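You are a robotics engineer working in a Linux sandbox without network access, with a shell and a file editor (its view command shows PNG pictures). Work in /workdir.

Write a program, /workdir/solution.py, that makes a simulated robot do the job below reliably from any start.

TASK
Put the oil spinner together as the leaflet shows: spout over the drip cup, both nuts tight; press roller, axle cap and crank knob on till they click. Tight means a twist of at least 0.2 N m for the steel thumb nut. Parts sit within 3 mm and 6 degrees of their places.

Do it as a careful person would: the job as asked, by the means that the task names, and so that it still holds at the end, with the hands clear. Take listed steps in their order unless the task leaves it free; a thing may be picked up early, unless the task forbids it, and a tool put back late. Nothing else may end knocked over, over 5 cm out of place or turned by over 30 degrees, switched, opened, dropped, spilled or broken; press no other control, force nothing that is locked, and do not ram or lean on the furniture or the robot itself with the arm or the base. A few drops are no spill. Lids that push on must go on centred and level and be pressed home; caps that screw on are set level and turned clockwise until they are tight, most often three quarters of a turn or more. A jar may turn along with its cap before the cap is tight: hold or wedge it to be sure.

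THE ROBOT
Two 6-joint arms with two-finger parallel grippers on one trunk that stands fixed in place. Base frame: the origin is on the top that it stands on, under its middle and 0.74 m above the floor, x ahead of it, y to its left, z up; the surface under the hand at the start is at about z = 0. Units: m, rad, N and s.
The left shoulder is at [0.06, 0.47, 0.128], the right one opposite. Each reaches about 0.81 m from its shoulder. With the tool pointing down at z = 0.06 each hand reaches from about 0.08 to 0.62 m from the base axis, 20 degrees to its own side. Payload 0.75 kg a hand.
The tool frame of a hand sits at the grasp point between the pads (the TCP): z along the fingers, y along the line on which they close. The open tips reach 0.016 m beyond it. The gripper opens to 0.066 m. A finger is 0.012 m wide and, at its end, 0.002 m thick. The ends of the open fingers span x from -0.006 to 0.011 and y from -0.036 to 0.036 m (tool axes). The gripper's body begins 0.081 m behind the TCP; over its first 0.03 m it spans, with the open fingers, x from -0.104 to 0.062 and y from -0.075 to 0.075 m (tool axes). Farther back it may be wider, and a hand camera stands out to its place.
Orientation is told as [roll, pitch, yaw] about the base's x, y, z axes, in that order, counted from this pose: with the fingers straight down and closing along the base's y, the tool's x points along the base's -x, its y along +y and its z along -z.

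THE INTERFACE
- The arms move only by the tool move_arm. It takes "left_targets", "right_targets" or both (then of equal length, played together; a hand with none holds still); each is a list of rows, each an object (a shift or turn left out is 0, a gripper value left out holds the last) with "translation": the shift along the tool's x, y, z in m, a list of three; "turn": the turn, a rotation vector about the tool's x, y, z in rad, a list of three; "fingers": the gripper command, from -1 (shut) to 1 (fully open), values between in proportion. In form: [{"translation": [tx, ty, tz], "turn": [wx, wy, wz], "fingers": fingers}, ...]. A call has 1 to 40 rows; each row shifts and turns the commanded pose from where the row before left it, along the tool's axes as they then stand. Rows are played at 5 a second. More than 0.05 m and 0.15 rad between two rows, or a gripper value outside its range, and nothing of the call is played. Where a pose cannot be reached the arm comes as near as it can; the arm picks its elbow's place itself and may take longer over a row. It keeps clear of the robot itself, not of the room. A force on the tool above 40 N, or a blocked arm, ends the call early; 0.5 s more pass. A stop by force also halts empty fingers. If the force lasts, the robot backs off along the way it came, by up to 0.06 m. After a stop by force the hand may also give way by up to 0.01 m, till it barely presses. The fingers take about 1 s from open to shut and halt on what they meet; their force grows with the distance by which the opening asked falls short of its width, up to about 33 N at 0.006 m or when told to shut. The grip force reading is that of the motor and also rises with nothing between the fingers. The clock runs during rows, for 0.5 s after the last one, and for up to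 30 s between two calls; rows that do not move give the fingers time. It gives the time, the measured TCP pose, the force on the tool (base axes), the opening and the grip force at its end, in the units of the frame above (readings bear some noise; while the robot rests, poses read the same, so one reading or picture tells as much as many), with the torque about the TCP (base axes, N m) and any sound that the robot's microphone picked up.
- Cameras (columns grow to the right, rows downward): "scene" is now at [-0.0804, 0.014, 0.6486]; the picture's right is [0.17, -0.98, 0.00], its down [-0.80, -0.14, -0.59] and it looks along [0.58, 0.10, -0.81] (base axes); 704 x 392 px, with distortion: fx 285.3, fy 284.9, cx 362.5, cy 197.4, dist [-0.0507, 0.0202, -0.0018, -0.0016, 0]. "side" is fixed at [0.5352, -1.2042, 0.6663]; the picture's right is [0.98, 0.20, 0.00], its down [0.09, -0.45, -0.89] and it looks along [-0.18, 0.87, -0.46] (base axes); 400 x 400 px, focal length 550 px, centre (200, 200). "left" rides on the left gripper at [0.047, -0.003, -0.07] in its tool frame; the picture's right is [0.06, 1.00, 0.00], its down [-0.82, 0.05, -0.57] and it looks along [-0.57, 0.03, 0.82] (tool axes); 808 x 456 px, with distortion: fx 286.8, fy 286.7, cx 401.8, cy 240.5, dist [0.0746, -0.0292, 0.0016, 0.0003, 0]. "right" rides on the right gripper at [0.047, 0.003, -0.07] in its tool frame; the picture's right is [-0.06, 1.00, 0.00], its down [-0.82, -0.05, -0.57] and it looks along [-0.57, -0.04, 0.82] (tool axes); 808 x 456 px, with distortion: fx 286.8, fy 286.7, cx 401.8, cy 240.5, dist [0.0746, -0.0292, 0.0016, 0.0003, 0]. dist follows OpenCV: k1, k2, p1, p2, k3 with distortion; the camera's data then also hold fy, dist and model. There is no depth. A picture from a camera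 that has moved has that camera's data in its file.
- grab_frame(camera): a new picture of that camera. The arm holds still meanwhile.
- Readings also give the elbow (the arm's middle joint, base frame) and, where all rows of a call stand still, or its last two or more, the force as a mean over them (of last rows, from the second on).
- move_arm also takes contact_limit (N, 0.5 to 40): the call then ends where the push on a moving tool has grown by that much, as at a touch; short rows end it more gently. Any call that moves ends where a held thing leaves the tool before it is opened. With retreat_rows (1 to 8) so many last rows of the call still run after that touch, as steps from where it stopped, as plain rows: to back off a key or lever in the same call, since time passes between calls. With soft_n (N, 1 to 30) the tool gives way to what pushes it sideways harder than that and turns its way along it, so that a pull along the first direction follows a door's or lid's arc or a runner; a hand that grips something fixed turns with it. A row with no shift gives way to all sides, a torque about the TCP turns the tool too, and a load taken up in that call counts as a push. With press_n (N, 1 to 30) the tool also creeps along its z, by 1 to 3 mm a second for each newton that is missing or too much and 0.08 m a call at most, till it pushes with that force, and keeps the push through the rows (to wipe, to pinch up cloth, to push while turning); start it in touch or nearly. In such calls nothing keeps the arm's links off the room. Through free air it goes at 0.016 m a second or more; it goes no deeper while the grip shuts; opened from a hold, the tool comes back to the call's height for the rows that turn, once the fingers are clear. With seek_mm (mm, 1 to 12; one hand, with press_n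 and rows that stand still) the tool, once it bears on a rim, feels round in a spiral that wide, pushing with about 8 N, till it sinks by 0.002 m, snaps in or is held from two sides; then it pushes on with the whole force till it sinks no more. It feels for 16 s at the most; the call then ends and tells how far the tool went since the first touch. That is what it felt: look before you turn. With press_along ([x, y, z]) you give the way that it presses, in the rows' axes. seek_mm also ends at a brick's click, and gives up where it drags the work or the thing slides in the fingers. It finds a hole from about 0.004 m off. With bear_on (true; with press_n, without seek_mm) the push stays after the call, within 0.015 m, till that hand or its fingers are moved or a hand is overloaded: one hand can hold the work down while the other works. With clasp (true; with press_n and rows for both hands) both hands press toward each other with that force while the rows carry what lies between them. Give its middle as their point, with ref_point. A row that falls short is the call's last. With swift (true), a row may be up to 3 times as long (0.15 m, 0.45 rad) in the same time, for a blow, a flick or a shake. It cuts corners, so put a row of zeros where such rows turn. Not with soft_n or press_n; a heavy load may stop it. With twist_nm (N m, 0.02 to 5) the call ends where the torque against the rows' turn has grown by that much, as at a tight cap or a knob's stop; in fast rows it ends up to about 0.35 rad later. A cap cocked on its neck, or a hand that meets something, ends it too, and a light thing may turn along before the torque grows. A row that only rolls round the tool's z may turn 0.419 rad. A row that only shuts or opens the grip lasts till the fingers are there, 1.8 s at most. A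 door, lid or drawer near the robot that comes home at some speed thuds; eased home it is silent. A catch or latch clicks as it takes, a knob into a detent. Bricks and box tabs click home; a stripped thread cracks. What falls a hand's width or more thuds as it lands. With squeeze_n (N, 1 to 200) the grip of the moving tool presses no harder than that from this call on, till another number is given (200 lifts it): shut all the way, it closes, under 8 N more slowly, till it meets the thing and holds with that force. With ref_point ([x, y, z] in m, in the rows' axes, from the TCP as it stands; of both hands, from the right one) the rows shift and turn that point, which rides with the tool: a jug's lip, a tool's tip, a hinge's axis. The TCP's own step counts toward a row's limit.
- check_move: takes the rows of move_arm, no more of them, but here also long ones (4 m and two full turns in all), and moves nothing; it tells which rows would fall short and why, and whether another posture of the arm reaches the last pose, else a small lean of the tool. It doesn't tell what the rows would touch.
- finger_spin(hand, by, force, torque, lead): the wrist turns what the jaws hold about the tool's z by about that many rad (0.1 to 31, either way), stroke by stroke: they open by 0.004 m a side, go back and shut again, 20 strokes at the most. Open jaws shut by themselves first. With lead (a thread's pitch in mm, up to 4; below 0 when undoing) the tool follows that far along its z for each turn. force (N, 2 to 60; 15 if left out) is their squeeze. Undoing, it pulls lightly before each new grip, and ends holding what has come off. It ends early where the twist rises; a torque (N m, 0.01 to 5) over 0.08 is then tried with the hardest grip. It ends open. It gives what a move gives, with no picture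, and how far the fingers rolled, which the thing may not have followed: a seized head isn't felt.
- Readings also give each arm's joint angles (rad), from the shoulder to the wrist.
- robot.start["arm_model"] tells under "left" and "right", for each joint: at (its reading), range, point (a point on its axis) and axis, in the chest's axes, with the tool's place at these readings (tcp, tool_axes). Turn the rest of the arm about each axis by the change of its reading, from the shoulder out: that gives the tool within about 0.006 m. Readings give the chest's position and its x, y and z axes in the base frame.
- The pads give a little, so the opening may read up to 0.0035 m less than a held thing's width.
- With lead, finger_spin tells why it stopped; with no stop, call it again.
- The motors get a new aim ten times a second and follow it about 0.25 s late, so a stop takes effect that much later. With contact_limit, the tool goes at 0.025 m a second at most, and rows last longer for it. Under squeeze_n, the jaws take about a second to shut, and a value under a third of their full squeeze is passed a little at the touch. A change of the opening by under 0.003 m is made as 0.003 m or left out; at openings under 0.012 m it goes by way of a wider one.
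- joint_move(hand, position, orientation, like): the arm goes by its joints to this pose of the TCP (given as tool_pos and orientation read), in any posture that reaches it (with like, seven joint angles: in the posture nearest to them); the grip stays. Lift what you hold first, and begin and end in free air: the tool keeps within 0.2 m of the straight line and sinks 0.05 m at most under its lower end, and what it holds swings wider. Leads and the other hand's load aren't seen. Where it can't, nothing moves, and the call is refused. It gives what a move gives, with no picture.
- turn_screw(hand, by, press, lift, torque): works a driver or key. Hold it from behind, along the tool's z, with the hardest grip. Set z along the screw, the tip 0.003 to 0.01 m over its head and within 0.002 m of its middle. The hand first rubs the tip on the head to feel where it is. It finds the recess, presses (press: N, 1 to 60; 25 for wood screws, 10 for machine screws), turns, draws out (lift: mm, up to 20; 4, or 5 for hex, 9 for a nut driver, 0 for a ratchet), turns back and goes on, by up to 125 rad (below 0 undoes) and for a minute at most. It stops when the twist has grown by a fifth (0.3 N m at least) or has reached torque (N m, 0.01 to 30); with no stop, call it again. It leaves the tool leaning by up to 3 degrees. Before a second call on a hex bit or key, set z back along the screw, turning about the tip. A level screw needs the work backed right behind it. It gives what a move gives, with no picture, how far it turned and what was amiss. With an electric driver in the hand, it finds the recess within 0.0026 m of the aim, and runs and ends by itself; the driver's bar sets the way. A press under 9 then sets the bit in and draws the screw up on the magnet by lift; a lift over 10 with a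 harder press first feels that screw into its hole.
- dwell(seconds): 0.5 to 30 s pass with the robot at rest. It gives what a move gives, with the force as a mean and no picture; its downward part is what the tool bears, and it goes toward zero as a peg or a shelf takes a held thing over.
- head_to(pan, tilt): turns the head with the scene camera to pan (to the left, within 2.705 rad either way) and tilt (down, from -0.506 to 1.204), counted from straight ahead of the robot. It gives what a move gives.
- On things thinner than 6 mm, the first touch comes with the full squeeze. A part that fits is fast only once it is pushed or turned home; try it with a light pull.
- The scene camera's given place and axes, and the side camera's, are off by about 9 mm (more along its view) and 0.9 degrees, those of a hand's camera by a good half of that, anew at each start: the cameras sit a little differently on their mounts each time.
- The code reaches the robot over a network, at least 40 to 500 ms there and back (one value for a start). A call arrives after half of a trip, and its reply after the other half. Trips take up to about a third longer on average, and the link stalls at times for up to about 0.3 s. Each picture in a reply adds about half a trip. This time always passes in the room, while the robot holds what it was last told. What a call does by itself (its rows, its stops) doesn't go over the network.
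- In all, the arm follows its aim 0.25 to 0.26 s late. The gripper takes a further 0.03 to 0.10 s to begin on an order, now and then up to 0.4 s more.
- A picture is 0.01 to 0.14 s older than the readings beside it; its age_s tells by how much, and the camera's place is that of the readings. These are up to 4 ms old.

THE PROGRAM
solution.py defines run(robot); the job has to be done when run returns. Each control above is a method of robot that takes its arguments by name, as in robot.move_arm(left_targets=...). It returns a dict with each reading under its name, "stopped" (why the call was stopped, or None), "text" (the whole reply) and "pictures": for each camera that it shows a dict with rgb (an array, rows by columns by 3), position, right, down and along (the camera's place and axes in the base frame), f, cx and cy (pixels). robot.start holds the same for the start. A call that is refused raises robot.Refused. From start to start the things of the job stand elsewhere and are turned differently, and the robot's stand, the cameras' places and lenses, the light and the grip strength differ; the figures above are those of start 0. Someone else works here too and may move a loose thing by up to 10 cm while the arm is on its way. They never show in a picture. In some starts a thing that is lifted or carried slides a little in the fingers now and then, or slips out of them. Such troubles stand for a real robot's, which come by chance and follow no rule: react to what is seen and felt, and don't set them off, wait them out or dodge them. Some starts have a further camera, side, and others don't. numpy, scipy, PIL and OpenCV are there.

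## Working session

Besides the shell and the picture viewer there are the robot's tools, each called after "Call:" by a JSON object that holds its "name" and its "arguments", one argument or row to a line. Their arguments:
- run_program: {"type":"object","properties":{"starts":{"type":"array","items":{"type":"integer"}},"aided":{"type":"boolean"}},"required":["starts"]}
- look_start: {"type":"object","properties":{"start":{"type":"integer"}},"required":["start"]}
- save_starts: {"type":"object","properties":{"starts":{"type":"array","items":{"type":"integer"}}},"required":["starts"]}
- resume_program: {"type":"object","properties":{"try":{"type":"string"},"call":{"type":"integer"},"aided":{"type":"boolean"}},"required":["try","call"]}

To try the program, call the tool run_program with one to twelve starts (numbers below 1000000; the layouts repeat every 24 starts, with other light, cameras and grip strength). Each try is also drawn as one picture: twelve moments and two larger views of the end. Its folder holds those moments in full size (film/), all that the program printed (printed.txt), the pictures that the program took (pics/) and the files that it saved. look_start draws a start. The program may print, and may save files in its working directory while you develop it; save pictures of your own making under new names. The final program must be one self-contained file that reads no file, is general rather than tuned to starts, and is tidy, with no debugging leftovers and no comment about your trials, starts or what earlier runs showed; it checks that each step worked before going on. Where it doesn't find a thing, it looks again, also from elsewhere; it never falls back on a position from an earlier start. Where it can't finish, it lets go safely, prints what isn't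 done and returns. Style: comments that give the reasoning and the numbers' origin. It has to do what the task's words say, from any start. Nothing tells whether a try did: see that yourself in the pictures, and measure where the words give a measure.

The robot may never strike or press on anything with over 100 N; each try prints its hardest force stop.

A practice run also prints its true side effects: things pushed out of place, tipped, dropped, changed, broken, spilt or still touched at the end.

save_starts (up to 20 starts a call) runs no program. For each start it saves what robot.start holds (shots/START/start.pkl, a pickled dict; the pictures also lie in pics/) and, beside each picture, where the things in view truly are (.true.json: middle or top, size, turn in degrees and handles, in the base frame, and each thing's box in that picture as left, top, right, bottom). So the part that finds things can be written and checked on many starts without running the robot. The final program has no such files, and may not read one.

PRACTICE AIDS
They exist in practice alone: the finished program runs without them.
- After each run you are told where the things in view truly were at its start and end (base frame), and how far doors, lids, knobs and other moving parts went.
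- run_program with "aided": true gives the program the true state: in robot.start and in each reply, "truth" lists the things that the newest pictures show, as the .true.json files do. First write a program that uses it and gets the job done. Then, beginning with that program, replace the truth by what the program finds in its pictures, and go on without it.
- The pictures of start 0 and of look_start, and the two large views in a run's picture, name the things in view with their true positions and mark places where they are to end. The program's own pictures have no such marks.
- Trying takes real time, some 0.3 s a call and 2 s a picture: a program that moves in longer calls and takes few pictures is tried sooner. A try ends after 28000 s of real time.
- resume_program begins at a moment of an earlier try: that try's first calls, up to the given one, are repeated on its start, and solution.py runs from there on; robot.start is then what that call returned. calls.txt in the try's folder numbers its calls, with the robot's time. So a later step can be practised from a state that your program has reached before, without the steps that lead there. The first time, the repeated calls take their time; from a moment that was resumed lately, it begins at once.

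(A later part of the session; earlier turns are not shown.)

```bash
cd /workdir; cat src/e_arm.py
```

```text
# ---------------------------------------------------------------- the arms

# Link lengths from robot.start["arm_model"]. The joint angles used here are zero with the arm stretched out
# level; the limits are the model's, a little narrowed.
UPPER_ARM, FOREARM, HAND = 0.3059, 0.3, 0.1998
FLANGE = spin(Y, 90 * DEG)
LOWEST = np.array([-2.9, -3.1, 0.0, -2.0, 0.25, -2.9])
HIGHEST = np.array([2.9, -0.25, 2.6, 2.0, 2.1, 2.9])
STRETCH = 0.595                 # shoulder to wrist; at the full 0.606 the elbow would have no control left
DOWNWARD = spin(Y, 180 * DEG)   # the tool at orientation zero
FULL_OPENING = 66 * MM

# A joint comes to rest short of its aim: by its friction, either way, and by its sag. Both were measured over
# many moves, in degrees, as a constant and a share for each N m that the arm's own weight puts on the joint.
FRICTION = np.array([[0.16, 0.53, 0.44, 0.1, 0.22, 0.14], [0, 0.08, 0, 0, 0, 0]]) * DEG
SAG = np.array([[0, 0.18, 0.41, 0, 0, 0], [0, 0.15, 0, 0.66, 0.28, 0]]) * DEG


def links(angles):
    """The frames of elbow, wrist and tool, from the shoulder."""
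    q = np.moveaxis(angles, -1, 0)
    elbow = spin(Z, q[0]) @ spin(Y, q[1]) @ shift(UPPER_ARM)
    wrist = elbow @ spin(Y, q[2]) @ shift(FOREARM)
    return elbow, wrist, wrist @ spin(X, q[3]) @ spin(Y, q[4]) @ spin(X, q[5]) @ shift(HAND) @ FLANGE


def angles_for(tool):
    """Joint angles, elbow up, for tool frames given from the shoulder, and the stretch that they take."""
    wrist = tool[..., :3, 3] - HAND * tool[..., :3, Z]
    stretch = length(wrist)
    far = np.clip(stretch, 0.02, UPPER_ARM + FOREARM - 1e-6)
    swing = np.arctan2(wrist[..., Y], wrist[..., X])
    lift = -np.arcsin(wrist[..., Z] / stretch) - np.arccos((UPPER_ARM**2 + far**2 - FOREARM**2) / (2 * UPPER_ARM * far))
    bend = np.arccos((far**2 - UPPER_ARM**2 - FOREARM**2) / (2 * UPPER_ARM * FOREARM))
    rest = spin(Y, -lift - bend) @ spin(Z, -swing) @ tool @ FLANGE.T
    return np.stack([swing, lift, bend, np.arctan2(rest[..., 1, 0], -rest[..., 2, 0]),
                     np.arccos(np.clip(rest[..., 0, 0], -1, 1)), np.arctan2(rest[..., 0, 1], rest[..., 0, 2])], -1), stretch


def burden(angles):
    """The moments (N m) of the arm's weight that matter, taking 8, 9 and 9 N for upper arm, forearm and hand."""
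    elbow, wrist, tool = links(angles)
    hand = 9 * 0.4 * (tool - wrist)[..., :3, 3]
    arm = 8.5 * elbow[..., :3, 3] + 13.5 * wrist[..., :3, 3] + hand
    axes = (elbow[..., :3, Y], wrist[..., :3, X], (wrist @ spin(X, angles[..., 3]))[..., :3, Y])
    result = np.zeros(angles.shape)
    for joint, axis, lever in zip((1, 3, 4), axes, (arm, hand, hand)):
        result[..., joint] = axis[..., Y] * lever[..., X] - axis[..., X] * lever[..., Y]
    return result


def eased(count):
    """Shares of a way for so many rows, starting and ending gently."""
    speed = np.minimum(np.minimum(np.arange(count), np.arange(count)[::-1]) + 0.5, 2.0)
    return np.cumsum(speed) / speed.sum()


def rows_for(way, turn, pace):
    """How many eased rows a move of that length and turn takes at this share of the greatest speed."""
    return int(np.ceil(max(way / 0.04, turn / 0.12) / pace + 1.5))


class Link:
    """The line to the robot, with its latest readings and the sounds it has reported."""

    def __init__(self, robot):
        self.robot, self.reply, self.heard = robot, robot.start, ""

    def call(self, control, **arguments):
        try:
            self.reply = getattr(self.robot, control)(**arguments)
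        except self.robot.Refused as refusal:
            raise Mishap(f"{control} was refused: {refusal}") from refusal
        self.heard += str(self.reply.get("heard", ""))
        return self.reply

    def picture(self, camera):
        return self.robot.grab_frame(camera=camera)["pictures"][camera]


class Arm:
    """One arm. angles are the joints as read; pose is where the tool truly is, given the measured errors."""

    def __init__(self, link, side):
        self.link, self.side = link, side
        start = link.robot.start
        self.shoulder = shift(*np.add(start["chest position"], start["arm_model"][side]["point"][1]))
        self.read_mount = inv(self.read_pose) @ View(start["pictures"][side]).read
        self.set_errors(np.zeros(18))
        self.aim = self.read_pose       # the commanded pose, from which the rows count
        self.bias = np.zeros(6)         # what the friction model leaves unexplained, such as a load's sag
        self.moves = 0                  # free moves since the load last changed
        self.held = None
        self.errand = None              # while the hand is down among things: its goal, and how far it came down

    def set_errors(self, errors):
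        """The errors of the shoulder's frame, of the six joints' zeros and of the camera's mount."""
        self.errors, self.zeros = errors, errors[6:12]
        self.root, self.mount = self.shoulder @ nudge(errors[:6]), self.read_mount @ nudge(errors[12:])

    def reading(self, name):
        return self.link.reply[f"{self.side}_{name}"]

    @property
    def read_pose(self):
        return frame(Rotation.from_euler("xyz", self.reading("orientation")).as_matrix(),
                     self.reading("tool_pos")) @ DOWNWARD

    @property
    def angles(self):
        return angles_for(inv(self.shoulder) @ self.read_pose)[0]

    @property
    def pose(self):
        return self.pose_at(self.angles)

    @property
    def opening(self):
        return self.reading("grip_width")

    @property
    def has_lost_load(self):
        return self.held is not None and self.opening < self.held.part.width * MM / 2

    def pose_at(self, angles):
        return self.root @ links(angles + self.zeros)[2]

    def solve(self, poses):
        """The joint angles for true poses, and the spare reach (m), which is negative where there are none."""
        angles, stretch = angles_for(inv(self.root) @ poses)
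        angles = angles - self.zeros
        return angles, np.where(((angles > LOWEST) & (angles < HIGHEST)).all(-1), STRETCH - stretch, -1.0)

    def look(self):
        view = View(self.link.picture(self.side), self.opening)
        view.angles = angles_for(inv(self.shoulder) @ view.read @ inv(self.read_mount))[0]
        self.place_view(view)
        return view

    def place_view(self, view):
        view.mount, view.tool = self.mount, self.pose_at(view.angles)
        view.pose = view.tool @ self.mount

    def take_aim(self):
        """Makes the commanded pose a known one; only in free air."""
        self.aim = self.read_pose
        self.link.call("joint_move", hand=self.side, position=list(self.reading("tool_pos")),
                       orientation=list(self.reading("orientation")))

    def send(self, aims, opening=None, rest=1, **options):
        """Plays rows through the commanded poses, then holds still for some rows."""
        rows = []
        for aim in aims:
            step = step_of(inv(self.aim) @ aim)
            most = 0.41 if abs(np.delete(step, Z)).max() < 1e-7 else 0.145    # a row's limits; a plain roll may be longer
            count = int(max(length(step[:3]) / most, length(step[3:]) / 0.048)) + 1
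            for k in range(count):
                row = step_of(inv(nudge(step * k / count)) @ nudge(step * (k + 1) / count)).round(7)
                rows.append({"translation": row[3:].tolist(), "turn": row[:3].tolist()})
            self.aim = aim
        rows += [{"translation": [0.0, 0.0, 0.0]} for _ in range(rest)]
        if opening is not None:
            rows[0]["fingers"] = float(np.clip(2 * opening / FULL_OPENING - 1, -1, 1))
        for first in range(0, len(rows), 40):
            reply = self.link.call("move_arm", **{f"{self.side}_targets": rows[first:first + 40]}, **options)
            if reply["stopped"]:
                self.aim = self.read_pose
                break
        return reply

    def lead(self, angles, way):
        """The aim's lead over joints that move forward (way 1) or back (-1), or that are to stay put (0)."""
        moments = burden(angles)
        return way * (FRICTION[0] + FRICTION[1] * moments) - SAG[0] - SAG[1] * moments + self.bias

    def drive(self, path, free=True, **options):
        """Moves the joints through the rows of the path. Only moves in free air teach about friction."""
        path = np.atleast_2d(path)
        steps = np.diff(np.vstack([self.angles, path]), axis=0)
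        way = np.sign(steps) * (abs(steps) > 1e-5)
        for k in range(1, len(way)):
            way[k] = np.where(way[k] == 0, way[k - 1], way[k])
        reply = self.send(self.shoulder @ links(path + self.lead(path, way))[2], **options)
        if reply["stopped"]:
            if free:
                raise Mishap(reply["stopped"])
        elif free:
            # Each call's aim is off by about a millimetre at random, so a miss is believed only in part.
            self.bias += max(1 / (self.moves + 1.5), 0.25) * abs(way[-1]) * np.clip(path[-1] - self.angles, -DEG, DEG)
            self.moves += 1
        return reply

    def swept(self, stations, pace=1.0):
        """The rows of a path that runs straight, in joint angles, from station to station."""
        rows = []
        for start, end in zip(stations, stations[1:]):
            poses = self.pose_at(np.linspace(start, end, 9))
            steps = step_of(inv(poses[:-1]) @ poses[1:])
            count = rows_for(length(steps[:, 3:]).sum(), length(steps[:, :3]).sum(), pace)
            rows.append(start + eased(count)[:, None] * (end - start))
        return np.vstack(rows)

    def straight(self, goal, pace=0.5):
        """The rows of a path on which the tool runs straight to the goal."""
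        start = self.pose
        step = step_of(inv(start) @ goal)
        shares = eased(rows_for(length(step[3:]), length(step[:3]), pace))
        return self.solve(np.array([start @ nudge(share * step) for share in shares]))[0]

    def glide(self, goal, pace=0.5, **options):
        return self.drive(self.straight(goal, pace), **options)

    def withdraw(self, **options):
        """Goes straight up to the height from which the errand began."""
        goal, lift = self.errand
        self.glide(shift(z=max(goal[Z, 3] + lift - self.pose[Z, 3], 0)) @ self.pose, **options)
        self.errand = None

    def rates(self, point):
        """How the tool turns and how a point of it (room) moves with each joint: 6 x 6."""
        moved = self.pose_at(self.angles + 1e-5 * np.eye(6)) @ inv(self.pose)
        return step_of(shift(*-point) @ moved @ shift(*point)).T / 1e-5

    def settle(self, goal, point, tolerance=0.5 * MM, turn=2 * DEG):
        """Brings a point of the tool (its frame) to its place in the goal pose; gives the sideways miss.

        Turning the shoulder or the elbow back means crossing up to 20 mm of slack, so the last millimetres are
        made with the swing and the wrist, at the price of a fraction of a degree in lean.
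        """
        allowed = np.array([0.8 * DEG, 0.8 * DEG, turn, tolerance, tolerance, 2 * MM])
        for attempt in range(7):
            here = apply(self.pose, point)
            miss = step_of(shift(*-here) @ goal @ inv(self.pose) @ shift(*here))
            if attempt == 6 or (length(miss[3:5]) < tolerance and (abs(miss) < allowed).all()):
                return length(miss[3:5])
            rates = self.rates(here) / allowed[:, None]
            for joints in ([0, 4], [0, 4, 5], [0, 3, 4, 5], [0, 1, 3, 4, 5], [0, 1, 2, 3, 4, 5]):
                step = np.zeros(6)
                step[joints] = np.linalg.lstsq(rates[:, joints], miss / allowed, rcond=None)[0]
                if abs(rates @ step - miss / allowed).max() < 0.85:
                    break
            self.drive(self.angles + np.where(abs(step) > 0.02 * DEG, step, 0))

    def grip(self, opening, **options):
        return self.send([], opening, **options)
```

```bash
cd /workdir; cat src/f_plan.py
```

```text
# ---------------------------------------------------------------- room to move

class Hull:
    """A convex piece of the hand or its load, in the tool's frame."""

    def __init__(self, corners):
        self.corners = corners
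        self.planes = np.unique(ConvexHull(corners).equations.round(6), axis=0).astype(np.float32)

    @classmethod
    def tapered(cls, *sections):
        """From cross-sections (z, x from, x to, y from, y to), in mm."""
        return cls(np.array([(x, y, z) for z, *sides in sections for x, y in box(*sides)]) * MM)

    @classmethod
    def round_load(cls, part, grip):
        """An upright prism round a part, which sits at grip in the tool's frame."""
        plan = part.body.cloud[:, :2]
        plan = np.unique(plan[(plan @ ring(1, 0, 16)[0][:, :2].T).argmax(0)], axis=0)
        return cls(apply(grip, np.vstack([np.c_[plan, np.full(len(plan), z)] for z in (0, part.height)])))

    def distance(self, points):
        return (points @ self.planes[:, :3].T + self.planes[:, 3]).max(-1)


# From the gripper's given sizes and its pictures. A finger's y counts outwards from its pad.
FINGERTIP = Hull.tapered((15.5, -2, 11.5, 0, 2.5), (-32, -22, 22, 0, 24))
FINGER_ROOT = Hull.tapered((-32, -22, 22, 0, 24), (-48, -28, 40, 0, 42), (-81, -38, 55, 0, 42))
GRIPPER = [Hull.tapered((-81, -45, 62, -75, 75), (-125, -45, 62, -75, 75)),       # rail
           Hull.tapered((-81, -104, -30, -30, 30), (-150, -104, -30, -30, 30)),   # the bracket beside it
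           Hull.tapered((-125, -45, 45, -45, 45), (-240, -45, 45, -45, 45))]      # wrist
FOREARM_RADIUS = 40 * MM
FAR_ENOUGH = 30 * MM    # gaps are not told apart beyond this
SLIM = 4 * MM           # the fingertips' place is known that much better than the rest of the hand's

# The robot's own standing parts, measured in the pictures: the mast, which leans back, and the arms' feet.
ROBOT = Body(Tube(52, 0, 85), Tube(32, 60, 400, turn=spin(Y, -20 * DEG), at=(20, 0, 0)),
             *[Tube(radius, 0, top, at=(60, y, 0)) for y in (-470, 470) for radius, top in ((105, 12), (78, 170))])


def hand_gap(poses, opening, points, load=None):
    """The least distance from the hand, and its load, to any of the points, for each tool pose."""
    hulls = [FINGERTIP, FINGER_ROOT, *GRIPPER] + ([load] if load else [])
    corners = np.vstack([hull.corners for hull in hulls] + [(0, -0.075, 0)])
    low, high = corners.min(0) - FAR_ENOUGH, corners.max(0) + FAR_ENOUGH
    gaps = np.full(len(poses), FAR_ENOUGH)
    for first in range(0, len(poses), 32):
        some = poses[first:first + 32]
        bounds = apply(some, corners).reshape(-1, 3)
        near = points[((points > bounds.min(0) - FAR_ENOUGH) & (points < bounds.max(0) + FAR_ENOUGH)).all(1)]
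        local = apply(inv(some), near).astype(np.float32)
        inside = ((local > low) & (local < high)).all(-1)
        local = local[inside]
        mirrored = np.c_[local[:, X], abs(local[:, Y]) - np.float32(opening / 2), local[:, Z]]
        distances = np.full(inside.shape, FAR_ENOUGH)
        distances[inside] = np.min([FINGERTIP.distance(mirrored) + SLIM, FINGER_ROOT.distance(mirrored)]
                                   + [hull.distance(local) for hull in hulls[2:]], axis=0)
        gaps[first:first + 32] = distances.min(1, initial=FAR_ENOUGH)
    return gaps


def hand_corners(opening, load=None):
    """The corners of the fingertips, and those of all the rest."""
    tips, roots = (np.vstack([(hull.corners + [0, opening / 2, 0]) * [1, side, 1] for side in (-1, 1)])
                   for hull in (FINGERTIP, FINGER_ROOT))
    return tips, np.vstack([roots] + [hull.corners for hull in GRIPPER + ([load] if load else [])])


class Room:
    """What the hands have to keep clear of: points on things, the table and the wall behind the leaflet."""

    def __init__(self, clouds, wall):
        self.points, self.wall = np.vstack(clouds), wall
        self.tall = self.points[self.points[:, Z] > 0.08]

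    @cached_property
    def plan(self):
        return cKDTree(self.points[self.points[:, Z] < 0.15, :2])

    def gap(self, arm, angles, opening, load=None):
        """The distance to things and the wall, and the height of the lowest corner, for each set of angles."""
        elbow, wrist, tool = (arm.root @ pose for pose in links(angles + arm.zeros))
        tips, rest = (apply(tool, corners) for corners in hand_corners(opening, load))
        gaps = np.minimum(hand_gap(tool, opening, self.points, load),
                          self.wall - np.maximum(tips[..., X].max(1), rest[..., X].max(1)))
        forearm = np.linspace(elbow[:, :3, 3], wrist[:, :3, 3], 8)[2:]
        gaps = np.minimum(gaps, self.tall_tree.query(forearm, distance_upper_bound=0.08)[0].min(0) - FOREARM_RADIUS)
        return gaps, np.minimum(tips[..., Z].min(1) + SLIM, rest[..., Z].min(1))

    @cached_property
    def tall_tree(self):
        return cKDTree(self.tall)

    def way(self, arm, goal, opening, load=None):
        """Stations (joint angles) of a short, free way to the goal, or None."""
        ends = np.array([arm.angles, goal])
        end_places = arm.pose_at(ends)[:, :3, 3]

        def leeway(angles):
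            gaps, heights = self.gap(arm, angles, opening, load)
            return np.minimum(gaps, heights / 3)    # well above the table, where a small part may lie unseen

        def detours(end):
            pose = arm.pose_at(end)
            inward = unit((arm.root[:3, 3] - pose[:3, 3]) * [1, 1, 0])
            rise, pull = grid([0, 0.03, 0.06, 0.1, 0.15, 0.2], [0, 0.04, 0.09, 0.16])
            angles, spare = arm.solve(shift(pull * inward[X], pull * inward[Y], rise) @ pose)
            return [end] + list(angles[1:][spare[1:] > 0])

        def travel(start, end):
            return length((end - start) * [0.4, 0.4, 0.3, 0.15, 0.15, 0.08])

        def free(start, end):
            key = start.tobytes() + end.tobytes()
            if key not in known:
                angles = np.linspace(start, end, int(travel(start, end) / 0.012) + 2)
                # The arm trails its path by up to 10 mm; near the ends it goes slowly and may pass closer.
                from_ends = length(arm.pose_at(angles)[:, None, :3, 3] - end_places)
                known[key] = (leeway(angles) >= np.minimum((at_ends - 2 * MM + 0.1 * from_ends).min(1), 18 * MM)).all()
            return known[key]

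        known, at_ends = {}, leeway(ends)
        ways = [(ends[0], up, down, ends[1]) for up in detours(ends[0]) for down in detours(ends[1])]
        for stations in sorted(ways, key=lambda way: sum(map(travel, way, way[1:]))):
            if free(*stations[:2]) and free(*stations[2:]) and free(*stations[1:3]):
                return [stations[0]] + [b for a, b in zip(stations, stations[1:]) if travel(a, b) > 0]
        return None


# ---------------------------------------------------------------- grips and routes

TILTS = np.array([-40, -30, -20, -10, 0, 8, 15, 22, 30, 37, 45, 55]) * DEG   # positive lowers the camera's side
SIDE_TILTS = np.r_[70:181:15, 195:311:15] * DEG
PLAY = 7 * MM       # between each open pad and the part
REGRIP = 10.0       # the price of setting a part down and taking it again; the other prices count against it


def open_for(part):
    return min(part.width * MM + 2 * PLAY, FULL_OPENING)


def pad_of(part):
    """The point of the tool that comes to lie between the pads on the part: 4 mm up from the fingertips."""
    return np.array([part.pad, 0, 11.5]) * MM


def lift_for(part):
    """From the grip up to where the fingertips are well above the part."""
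    return max(part.height - part.floor * MM + 35 * MM, 55 * MM)


def grasps_of(part, tilts):
    """Tool frames in the part's frame, grips by tilts, and which of them the part's own shape allows."""
    hands = spin(Y, -tilts) @ DOWNWARD @ shift(*-pad_of(part))
    tips = apply(hands, FINGERTIP.corners[FINGERTIP.corners[:, Z] > 0])[..., Z]
    heights = np.select([np.cos(tilts) > 0.5, np.cos(tilts) < -0.5],
                        [part.floor * MM - tips.min(1), part.height - part.floor * MM - tips.max(1)], part.height / 2)
    x, y, heading = np.array(part.grips).T
    grasps = (shift(x * MM, y * MM) @ spin(Z, heading))[:, None] @ shift(z=heights) @ hands
    allowed = hand_gap(grasps.reshape(-1, 4, 4), open_for(part), part.body.cloud) > SLIM + 0.5 * MM
    return grasps, allowed.reshape(grasps.shape[:2])


@dataclass
class Move:
    arm: Arm
    grasp: np.ndarray    # the tool in the part's frame as it is taken
    target: np.ndarray   # where the part is brought
    final: bool


@dataclass
class Stop:
    """A place where a part is taken or put down, with a price for each arm, grip and tilt."""

    pose: np.ndarray
    lift: float          # how far the hand goes straight up and down there
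    room: Room
    prices: np.ndarray
    checked: np.ndarray  # for each arm, whether nearness is in the prices yet


class Router:
    """Finds the cheapest chain of grips that takes a part from where it lies to its goal.

    Prices are for lean, stretch and nearness to other things, and for being like a tool pose that has failed.
    A move costs the prices at both its ends. Nearness is slow to work out, so it is added only where it counts.
    """

    def __init__(self, arms, part, grasps, allowed, failed=()):
        self.arms, self.part, self.grasps, self.allowed, self.failed = arms, part, grasps, allowed, failed

    @classmethod
    def for_loose(cls, arms, thing, failed=()):
        return cls(arms, thing.part, *grasps_of(thing.part, np.r_[TILTS, SIDE_TILTS] if thing.lean else TILTS), failed)

    @classmethod
    def for_held(cls, arm, failed=()):
        """The grip is given, but a round part may still be put down at any heading."""
        grasps = (spin(Z, HEADINGS if arm.held.part.is_round else HEADINGS[:1]) @ inv(arm.held.pose))[:, None]
        return cls([arm], arm.held.part, grasps, np.ones(grasps.shape[:2], bool), failed)

    def stop(self, pose, room, lift=None, extra=0.0):
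        lift = lift or lift_for(self.part)
        tools = pose @ self.grasps
        usable = self.allowed & (abs(tools[..., Z, Y]) < 0.13) & (tools[..., Z, Z] < -0.5)
        tools, prices = tools[usable], np.full((len(self.arms),) + usable.shape, np.inf)
        tilt = np.arctan2(-tools[:, Z, X], -tools[:, Z, Z]) / DEG
        tips, rest = (apply(tools, corners)[..., Z].min(1) for corners in hand_corners(open_for(self.part)))
        common = 0.025 * abs(tilt) + 0.05 * np.maximum(-tilt, 0) + np.where((tips > 0.3 * MM) & (rest > 6 * MM), 0, np.inf)
        for other in self.failed:
            common += 3 * ((length(tools[:, :3, 3] - other[:3, 3]) < 0.03) & (np.einsum("nij,ij->n", tools[:, :3, :3], other[:3, :3]) > 2.8))
        for arm, own in zip(self.arms, prices):
            (angles, spare), spare_above = arm.solve(tools), arm.solve(shift(z=lift) @ tools)[1]
            spare = np.minimum(spare, spare_above)
            price = 0.5 * angles[:, 3] ** 2 + 0.15 * angles[:, 5] ** 2 + 60 * np.maximum(25 * MM - spare, 0)
            own[usable] = np.where(spare > 0, common + price, np.inf)
        return Stop(pose, lift, room, prices + extra, np.zeros(len(self.arms), bool))

    def check(self, stop, number):
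        """Raises an arm's prices by how near its open hand comes to other things on its way down."""
        arm, usable = self.arms[number], np.isfinite(stop.prices[number])
        gaps = np.full(usable.sum(), FAR_ENOUGH)
        for rise in span(0, stop.lift, 35 * MM):
            left = gaps > 6 * MM
            if left.any():
                angles = arm.solve(shift(z=rise) @ stop.pose @ self.grasps[usable][left])[0]
                gaps[left] = np.minimum(gaps[left], stop.room.gap(arm, angles, open_for(self.part))[0])
        stop.prices[number][usable] += np.where(gaps > 6 * MM, 4 * np.maximum((22 * MM - gaps) / (16 * MM), 0) ** 2, np.inf)
        stop.checked[number] = True

    def cheapest_of(self, stops):
        """The stop, the grasp and the price that are best for a single taking or putting down."""
        while stops:
            stop = min(stops, key=lambda stop: stop.prices.min() + 0.5 * (not stop.checked.all()))
            arm, grip, tilt = np.unravel_index(stop.prices.argmin(), stop.prices.shape)
            if stop.checked[arm] or not np.isfinite(stop.prices.min()):
                return stop, self.grasps[grip, tilt], stop.prices.min()
            self.check(stop, arm)
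        return None, None, np.inf

    def spots(self, room, leans):
        """Stops at free places on the table, the roomier the cheaper."""
        part, found = self.part, []
        x, y = grid(span(0.09, 0.45, 0.03), span(-0.39, 0.39, 0.03))
        for lean in leans:
            plan = apply(part.resting(lean), part.body.cloud)[:, :2]
            plan = plan[ConvexHull(plan).vertices]
            plan = np.vstack([np.linspace(a, b, 1 + int(length(b - a) / 0.02), endpoint=False)
                              for a, b in zip(plan, np.roll(plan, 1, 0))] + [(0, 0)])
            yaws = HEADINGS[:1] if part.is_round and lean == UPRIGHT else HEADINGS[::2]
            for yaw in yaws:
                stands = shift(x, y) @ spin(Z, yaw)
                free = room.plan.query(apply(stands, np.c_[plan, np.zeros(len(plan))])[..., :2])[0].min(1)
                price = 30 * np.maximum(0.07 - free, 0)
                chosen, apart = [], 0.04 if len(yaws) == 1 else 0.08
                for k in np.argsort(price + 0.1 * abs(y)):
                    if free[k] > 18 * MM and all(np.hypot(x[k] - x[j], y[k] - y[j]) > apart for j in chosen):
                        chosen.append(k)
                found += [self.stop(stands[k] @ part.resting(lean), room, extra=price[k]) for k in chosen]
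        return found

    def first_move(self, start, goal, direct=True):
        """The first move of the cheapest chain, or None. Without direct the chain has a stop on the table."""
        stops = [start, goal]
        chain, total = self.cheapest_chain(stops, 1) if direct else (None, np.inf)
        if total > REGRIP + 2:
            stops += self.spots(goal.room, {UPRIGHT, round(lean_of(start.pose) / LYING) * LYING})
            other, other_total = self.cheapest_chain(stops, 3)
            chain, total = (other, other_total) if other_total < total else (chain, total)
        if chain is None:
            return None
        arm, kind, stop = chain[0]
        grip, tilt = ((start.prices[arm, :, kind].argmin(), kind) if self.part.is_round
                      else np.unravel_index(kind, self.allowed.shape))
        note("chain", self.part.name, total, [(self.arms[a].side, k) for a, k, _ in chain])
        return Move(self.arms[arm], self.grasps[grip, tilt], stops[stop].pose, stop == 1)

    def cheapest_chain(self, stops, most):
        """The cheapest chain from the first stop to the second, as [(arm, kind of grasp, stop)], and its price.

        It has one move if most is 1, else from two up to most.
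        """
        while True:
            # A round part may be put down at another heading, so only the tilt has to match at both ends.
            prices = np.array([(stop.prices.min(1) if self.part.is_round else stop.prices.reshape(len(self.arms), -1))
                               + 0.5 * ~stop.checked[:, None] for stop in stops]).reshape(len(stops), -1)
            reached, history, best = np.r_[0, np.full(len(stops) - 1, np.inf)], [], (np.inf, 0)
            for count in range(1, most + 1):
                taken = reached[:, None] + prices
                put = taken.min(0) + prices
                history.append((taken.argmin(0), put.argmin(1)))
                reached = put.min(1)
                if (count > 1 or most == 1) and reached[1] < best[0]:
                    best = (reached[1], count)
                reached[:2] = np.inf
                reached += REGRIP
            if best[1] == 0:
                return None, np.inf
            chain, stop, unchecked = [], 1, set()
            for source, way in history[best[1] - 1::-1]:
                arm, kind = divmod(way[stop], prices.shape[1] // len(self.arms))
                chain.insert(0, (arm, kind, stop))
                unchecked |= {(end, arm) for end in (stop, source[way[stop]]) if not stops[end].checked[arm]}
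                stop = source[way[stop]]
            if not unchecked:
                return chain, best[0]
            for stop, arm in unchecked:
                self.check(stops[stop], arm)


def free_arc(arm, room, axis, grasp, opening):
    """The widest range of headings (high, low) through which the hand can go round an upright axis at that grasp."""
    headings = np.arange(0, 720, 4) * DEG
    angles, spare = arm.solve(axis @ spin(Z, headings) @ grasp)
    usable = (spare > 3 * MM) & (abs(angles[:, 3]) < 1.3) & (abs(angles[:, 5]) < 2.7)
    usable[:90][usable[:90]] = usable[90:][usable[90:]] = room.gap(arm, angles[:90][usable[:90]], opening)[0] > 9 * MM
    runs = np.split(np.arange(len(headings)), np.flatnonzero(~usable))
    widest = max(runs, key=len)
    return (headings[widest[-1]], headings[widest[1]]) if len(widest) > 1 else (0.0, 0.0)
```

```bash
cd /workdir; cat src/g_bench.py
```

```text
# ---------------------------------------------------------------- the bench

# How far off the arms may be, from the robot's description: the shoulder's frame, the joints' zeros, the camera.
ERROR_SPREAD = np.repeat([0.3 * DEG, 4 * MM, 2.5 * DEG, 2.5 * DEG, 0.6 * DEG, 5 * MM], 3)
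SIGHT = unit(np.array([-0.36, 0, 0.93]))    # tool frame: the middle of what the open fingers leave in view
CALIBRATION_VIEWS = 8

# Places (x, y) that the left hand looks at to see its half of the table, and then to see behind things.
LOOKOUTS = [(0.5, 0.05), (0.52, 0.33), (0.32, 0.3), (0.1, 0.2)]
FURTHER_LOOKOUTS = [(0.2, 0.02), (0.4, 0.18), (0.6, 0.22), (0.45, 0.48), (0.26, 0.46), (0.1, 0.33)]


def whitener(weight, turn, place):
    """Scales a pose's error to unit size, given a fit's weight and what no picture can better."""
    floor = np.diag(np.repeat([turn, place], 3) ** 2)
    return np.linalg.cholesky(np.linalg.inv(np.linalg.inv(weight + np.eye(6)) + floor)).T


class Bench:
    """The robot at its table, and what is known of the things on it."""

    def __init__(self, robot):
        self.link = Link(robot)
        self.arms = [Arm(self.link, side) for side in ("left", "right")]
        self.base = self.leaflet = None
        self.head = None    # where the head's camera truly is, once the survey is over
        self.loose, self.fitted = [], []
        self.last_seen = np.array([0.3, 0.0, 0.0])    # where a search for a lost part begins
        self.tumbled = False                          # whether a part may have fallen over
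        self.random = np.random.default_rng(0)
        self.robot_cloud = ROBOT.surface(12 * MM)

    def things(self, without=None):
        """Bodies and poses (room) of all that is on the table."""
        return ([(BASE, self.base)] + [(t.part.body, self.base @ t.pose) for t in self.fitted if t is not without]
                + [(t.part.body, t.pose) for t in self.loose if t is not without])

    def assembly(self, without=None):
        """The base and what is fitted to it, as one body."""
        return BASE.joined([(thing.part.body, thing.pose) for thing in self.fitted if thing is not without])

    def around(self, thing=None):
        """All that could hide the thing, as one body."""
        return Body().joined(self.things(thing) + [(LEAFLET, self.leaflet), (ROBOT, EYE)])

    def room(self, without=None, things=None):
        clouds = [apply(pose, body.cloud) for body, pose in things or self.things(without)]
        return Room(clouds + [self.robot_cloud, apply(self.leaflet, LEAFLET.surface(15 * MM))],
                    apply(self.leaflet, (LEAFLET_DEPTH, 0, 0))[X])

    # ------------------------------------------------------------ getting about

    def home(self, arm):
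        """Joint angles at which the arm is out of the other's way and hides nothing from the head."""
        return arm.solve(arm.root @ shift(0.2, 0, 0.19) @ DOWNWARD)[0]

    def travel(self, arm, goal, opening=None):
        """Takes the hand, and what it holds, to the joint angles by a free way; the other arm makes room first."""
        for other in self.arms:
            if other is not arm and abs(other.angles - self.home(other)).max() > 10 * DEG:
                self.follow_way(other, self.home(other))
        self.follow_way(arm, goal, opening)

    def approach(self, arm, goal, lift, opening=None):
        """Takes the hand to a place straight above the goal."""
        self.travel(arm, arm.solve(shift(z=lift) @ goal)[0], opening)
        arm.errand = goal, lift

    def go_home(self):
        for arm in self.arms:
            self.follow_way(arm, self.home(arm))

    def follow_way(self, arm, goal, opening=None):
        load = arm.held and Hull.round_load(arm.held.part, arm.held.pose)
        stations = self.room().way(arm, goal, max(arm.opening, opening or 0), load)
        if stations is None:
            raise Mishap(f"no free way for the {arm.side} hand")
        if len(stations) > 1:
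            arm.drive(arm.swept(stations, 0.7 if load else 1.0), opening=opening)

    def viewpoints(self, arm, point, distances, height=0.0):
        """Free joint angles from which the hand's camera has the point in the clear, and the camera's places."""
        bearing = np.arctan2(*(point - arm.root[:3, 3])[1::-1])
        heading, tilt, roll, distance = grid(bearing + span(-120, 120, 20) * DEG, span(-30, 45, 15) * DEG,
                                             span(-30, 30, 15) * DEG, distances)
        hands = spin(Z, heading) @ spin(Y, -tilt) @ spin(X, roll) @ DOWNWARD
        eyes = point - distance[:, None] * (hands[:, :3, :3] @ SIGHT)
        hands[:, :3, 3] = eyes - hands[:, :3, :3] @ arm.mount[:3, 3]
        angles, spare = arm.solve(hands)
        usable = (spare > 10 * MM) & (abs(angles[:, 3]) < 1.0) & (hands[:, Z, 3] > height)
        gaps, heights = self.room().gap(arm, angles[usable], FULL_OPENING)
        usable[usable] = (gaps > FAR_ENOUGH - MM) & (heights > 50 * MM)
        return angles[usable], eyes[usable]

    # ------------------------------------------------------------ the arms' errors

    def sight_fingers(self, arm):
        """Where the fingers are, seen from the hand's camera; this tells how the camera sits on the hand."""
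        view = arm.look()
        view.pose, view.mount = arm.mount, None
        fingers = Body(*[Wire(*edge) for side in (-1, 1) for edge in finger_edges(view.opening, side)])
        roll, x, y, z = grid(span(-2, 2, 1) * DEG, *[span(-9, 9, 1.5) * MM] * 3)
        light = view.tones[..., 0]
        outlines = np.maximum(light, 0.7 * np.median(light[:150]))    # blots out the edges within the dark fingers
        pose = view.best_motion(fingers, EYE, shift(x, y, z) @ spin(Z, roll), image=outlines, blur=1.5)
        found = fit([view], fingers, pose, (2, 2, 2, 10, 10, 10), reach=6, pivot=EYE)
        return [(inv(view.pose) @ found.pose, whitener(found.weight, 0.05 * DEG, 0.15 * MM))] * int(found.support > 0.6)

    def sight_base(self, view, doubt):
        """The base as the view shows it, when the camera may point wrong by doubt (degrees)."""
        green = view.tones[..., 2] - 1.5 * view.tones[..., 1]
        pitch, yaw, roll = grid(*[span(-doubt, doubt, 0.8) * DEG] * 2, span(-doubt / 2, doubt / 2, 2) * DEG)
        motions = view.pose @ spin(X, pitch) @ spin(Y, yaw) @ spin(Z, roll) @ inv(view.pose)
        return fit([view], BASE, view.best_motion(BASE, self.base, motions, image=green, blur=2), (5, 5, 5, 30, 30, 30), reach=12)

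    def calibrate(self):
        """Measures both arms' errors and the base's place by looking at the base from many postures."""
        fingers, sights, views = {arm: [] for arm in self.arms}, {arm: [] for arm in self.arms}, []
        for arm in self.arms:
            for opening in (45 * MM, 25 * MM, FULL_OPENING):
                arm.grip(opening)
                fingers[arm] += self.sight_fingers(arm)
                self.solve_errors(fingers, sights)
        for arm in self.arms:
            # High enough to clear the posts (168 mm) even with the errors still unknown.
            angles, _ = self.viewpoints(arm, apply(self.base, (0, -0.03, 0.04)), (0.27, 0.36), height=0.22)
            chosen = [angles[length(angles - angles.mean(0)).argmin()]]
            while len(chosen) < CALIBRATION_VIEWS + 4:    # unlike postures, and some to spare
                chosen.append(angles[length((angles[:, None] - chosen) * [2, 2, 1.5, 1, 1, 0.5]).min(1).argmax()])
            spare = chosen[CALIBRATION_VIEWS:]
            for goal in chosen[:1] + sorted(chosen[1:CALIBRATION_VIEWS], key=lambda goal: goal[5]) + spare:
                if len(sights[arm]) < CALIBRATION_VIEWS:
                    self.travel(arm, goal)
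                    view = arm.look()
                    found = self.sight_base(view, (12, 7, 4)[min(len(sights[arm]), 2)])
                    note("sight", arm.side, found.support, found.count, step_of(inv(self.base) @ found.pose) / np.repeat([DEG, MM], 3))
                    if found.support > 0.5 and found.count > 100:
                        sights[arm].append((view.angles, inv(view.pose) @ found.pose, whitener(found.weight, 0.07 * DEG, 0.4 * MM)))
                        self.solve_errors(fingers, sights)
                    views.append((arm, view))
            if len(sights[arm]) < CALIBRATION_VIEWS - 3:
                raise Mishap(f"the {arm.side} hand's camera does not make out the base")
        if self.solve_errors(fingers, sights) > 1.6:    # twice the usual
            raise Mishap("the sights of the base do not agree")
        for arm, view in views:
            arm.place_view(view)
        return [view for _, view in views]

    def solve_errors(self, fingers, sights):
        """The arms' errors and the base's place on the table that explain all sights best; gives the misfit."""
        def misfit(values):
            base = shift(*values[:2]) @ spin(Z, values[2])
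            result = [(values[:3] - start[:3]) / [0.1, 0.1, 0.3]]
            for arm, errors in zip(self.arms, values[3:].reshape(2, -1)):
                arm.set_errors(errors)
                result += [errors / ERROR_SPREAD] + [scale @ step_of(arm.mount @ seen) for seen, scale in fingers[arm]]
                if sights[arm]:
                    angles, seen, scale = map(np.array, zip(*sights[arm]))
                    stray = step_of(about(-base[:3, 3], arm.pose_at(angles) @ arm.mount @ seen @ inv(base)))
                    result.append((scale @ stray[..., None]).ravel())
            return np.concatenate(result)

        start = np.r_[self.base[:2, 3], yaw_of(self.base), self.arms[0].errors, self.arms[1].errors]
        values = least_squares(misfit, start, loss="soft_l1", f_scale=2, x_scale=0.01, max_nfev=30).x
        self.base = shift(*values[:2]) @ spin(Z, values[2])
        note("solve", np.sqrt(np.mean(misfit(values) ** 2)))
        return np.sqrt(np.mean(np.minimum(misfit(values) ** 2, 16)))    # a single bad sight is outvoted

    # ------------------------------------------------------------ keeping track of the base

    def track_base(self, views, screen, least=2 * MM):
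        """Follows the base, which slides if a hand pushes it; gives whether the views make it out.

        Only the base's own edges count, as the parts on it have play. One close view places it to about a
        millimetre, which is no better than it is known; so a change of less than least is let be.
        """
        others, spread = screen.joined(self.things()[1:]), (0.01, 0.01, 0.5, 2, 2, 0.5)
        found = fit(views, BASE, self.base, spread, others, reach=4)
        if found.support < 0.5 and found.count > 100:
            x, y, yaw = grid(*[span(-10, 10, 1.5) * MM] * 2, span(-4, 4, 1) * DEG)
            pose = views[0].best_motion(BASE, self.base, about(self.base[:3, 3], shift(x, y) @ spin(Z, yaw)), others)
            other = fit(views, BASE, pose, spread, others, reach=4)
            note("   wide base", found.support, other.support)
            found = other if other.support > found.support + 0.15 else found
        seen = found.support > 0.4 and found.count > 100
        posts = [(-POST * MM, 0, 0), (POST * MM, 0, 0)]
        moved = length(apply(flattened(found.pose), posts) - apply(self.base, posts)).max()
        note("base", found.support, found.count, step_of(inv(self.base) @ found.pose)[2:] / [DEG, MM, MM, MM], moved / MM)
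        if seen and moved > least:
            note("BASE MOVED", moved / MM)
            self.base = flattened(found.pose)
        return seen

    def spot_moved_base(self):
        """The base as the head's camera sees it, if that is not where it was."""
        scene = View(self.link.picture("scene"))
        scene.pose = self.head
        here = fit([scene], self.assembly(), self.base, (0.1, 0.1, 0.5, 1.5, 1.5, 1), reach=2)
        there = here if here.support > 0.55 else find_base(scene, self.assembly())
        note("spot", here.support, there.support)
        return flattened(there.pose) if there.support > max(here.support + 0.15, 0.3) else None

    def follow_base(self):
        """Makes sure where the base is: roughly with the head's camera, finely with those of the empty hands."""
        moved = self.spot_moved_base()
        self.base = self.base if moved is None else moved
        views = [view for arm in self.arms if not arm.held for view in self.look_at(arm, apply(self.base, (0, -0.04, 0)), 0.25)]
        if views:
            self.track_base(views, Body(), 0.8 * MM)

    # ------------------------------------------------------------ looking for things

    def look_at(self, arm, point, height=0.13):
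        """Views (one, or none) of a point from as nearly above as may be, with the hand over the tallest part."""
        angles, eyes = self.viewpoints(arm, point, (0.3,), height)
        if not len(angles):
            return []
        price = -2 * unit(eyes - point)[:, Z] + 0.15 * length(angles - arm.angles) + 0.2 * length(angles[:, 3::2])
        self.travel(arm, angles[price.argmin()], FULL_OPENING)
        return [arm.look()]

    def lookouts(self, places):
        return [(arm, np.array([x, side * y, 0])) for arm, side in zip(self.arms[::-1], (-1, 1)) for x, y in places]

    def take_in(self, parts, views):
        """Adds those of the parts that the views show to the loose things; gives the others."""
        known, missing = self.things() + [(LEAFLET, self.leaflet), (ROBOT, EYE)], list(parts)
        for thing in find(parts, views, known, Body().joined(known[-2:-1]), self.tumbled):
            note("found", thing.part.name, thing.merit, thing.middle, thing.lean)
            self.loose.append(thing)
            missing.remove(thing.part)
            if thing.part in (BAR, WHEEL, ROLLER, CAP) and thing.lean == UPRIGHT:    # marks that show from above
                orient(thing, nearest_views(views, thing.middle, 3), self.around(thing))
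        return missing

    def survey(self, parts):
        """Finds the base and the leaflet with the head's camera, then the arms' errors, then the parts."""
        for arm in self.arms if self.base is None else []:    # at the start the hands are high above everything
            arm.take_aim()
            arm.drive(arm.swept([arm.angles, self.home(arm)]))
        for pan, tilt in ((0.0, 0.95), (0.3, 0.8), (-0.3, 0.8), (0.0, 1.15)):
            self.link.call("head_to", pan=pan, tilt=tilt)
            scene = View(self.link.picture("scene"))
            found = find_base(scene, BASE)
            if found.support > 0.45:
                break
        else:
            raise Mishap("the spinner's base is nowhere to be seen")
        self.base, self.leaflet, self.loose = flattened(found.pose), find_leaflet(scene), []
        views = self.calibrate()
        leaflet = self.base @ inv(flattened(found.pose)) @ self.leaflet
        self.leaflet = fit(nearest_views(views, leaflet[:3, 3], 6), LEAFLET, leaflet,
                           (0.01, 0.01, 3, 15, 15, 0.01), Body().joined(self.things()), reach=12).pose
        for arm, point in self.lookouts(LOOKOUTS):
            views += self.look_at(arm, point)
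        self.take_in(parts, views)
        self.head = self.base @ inv(found.pose) @ scene.pose

    def search(self, parts):
        """Looks for parts, first where one was last seen and then farther and farther from there."""
        near = self.last_seen
        nearest = min(self.arms, key=lambda arm: length(arm.root[:3, 3] - near))
        places = sorted(self.lookouts(LOOKOUTS + FURTHER_LOOKOUTS), key=lambda place: length(place[1] - near))
        for arm, point in [(nearest, near * (1, 1, 0))] + places:
            views = self.look_at(arm, point)
            parts = self.take_in(parts, views) if views else parts
            if not parts:
                return

    def look_closely(self, thing, mark, turns, others):
        """A view from where a mark on the thing would show best, over the turns that it may have."""
        turns, choices = turns[::len(turns) // 12 + 1], []
        for arm in self.arms:
            angles, eyes = self.viewpoints(arm, thing.middle, (0.14 + thing.part.radius,))
            for k in self.random.permutation(len(eyes))[:80]:
                seen = len(mark_outlines(thing, mark, turns, eyes[k], 500, others)[0]) / len(turns)
                choices.append((seen / (1 + 0.04 * length(angles[k] - arm.angles) + 0.1 * abs(angles[k, 3])), arm, angles[k]))
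        if not choices:
            raise Mishap(f"no hand gets a view of the {thing.part.name}")
        _, arm, angles = max(choices, key=lambda choice: choice[0])
        self.travel(arm, angles, FULL_OPENING)
        return arm.look()

    def inspect(self, thing):
        """Looks at the thing from one side after another until it is plain which way it faces."""
        views, turns = [], thing.part.turns
        for _ in range(5):
            views.append(self.look_closely(thing, thing.part.mark, turns, self.around(thing)))
            self.measure(thing, views[-1])
            turns = orient(thing, views, self.around(thing))
            if thing.oriented:
                return
        raise Mishap(f"cannot tell which way the {thing.part.name} faces")

    def measure(self, thing, view):
        """Corrects a loose thing's place from a near view, or forgets it if it is no longer there."""
        others = self.around(thing)
        if len(view.outline(thing.part.body, thing.pose, others)[0]) > 30:
            seen = weigh(view, thing, others, 8)
            note("measure", thing.part.name, seen.merit, (seen.middle - thing.middle) / MM)
            show(view, [(thing.part.body, seen.pose)])
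            if seen.merit < 0.7 * CONVINCING:
                self.loose.remove(thing)
                self.last_seen = thing.middle
                raise Mishap(f"the {thing.part.name} is no longer where it was")
            thing.pose = seen.pose
```

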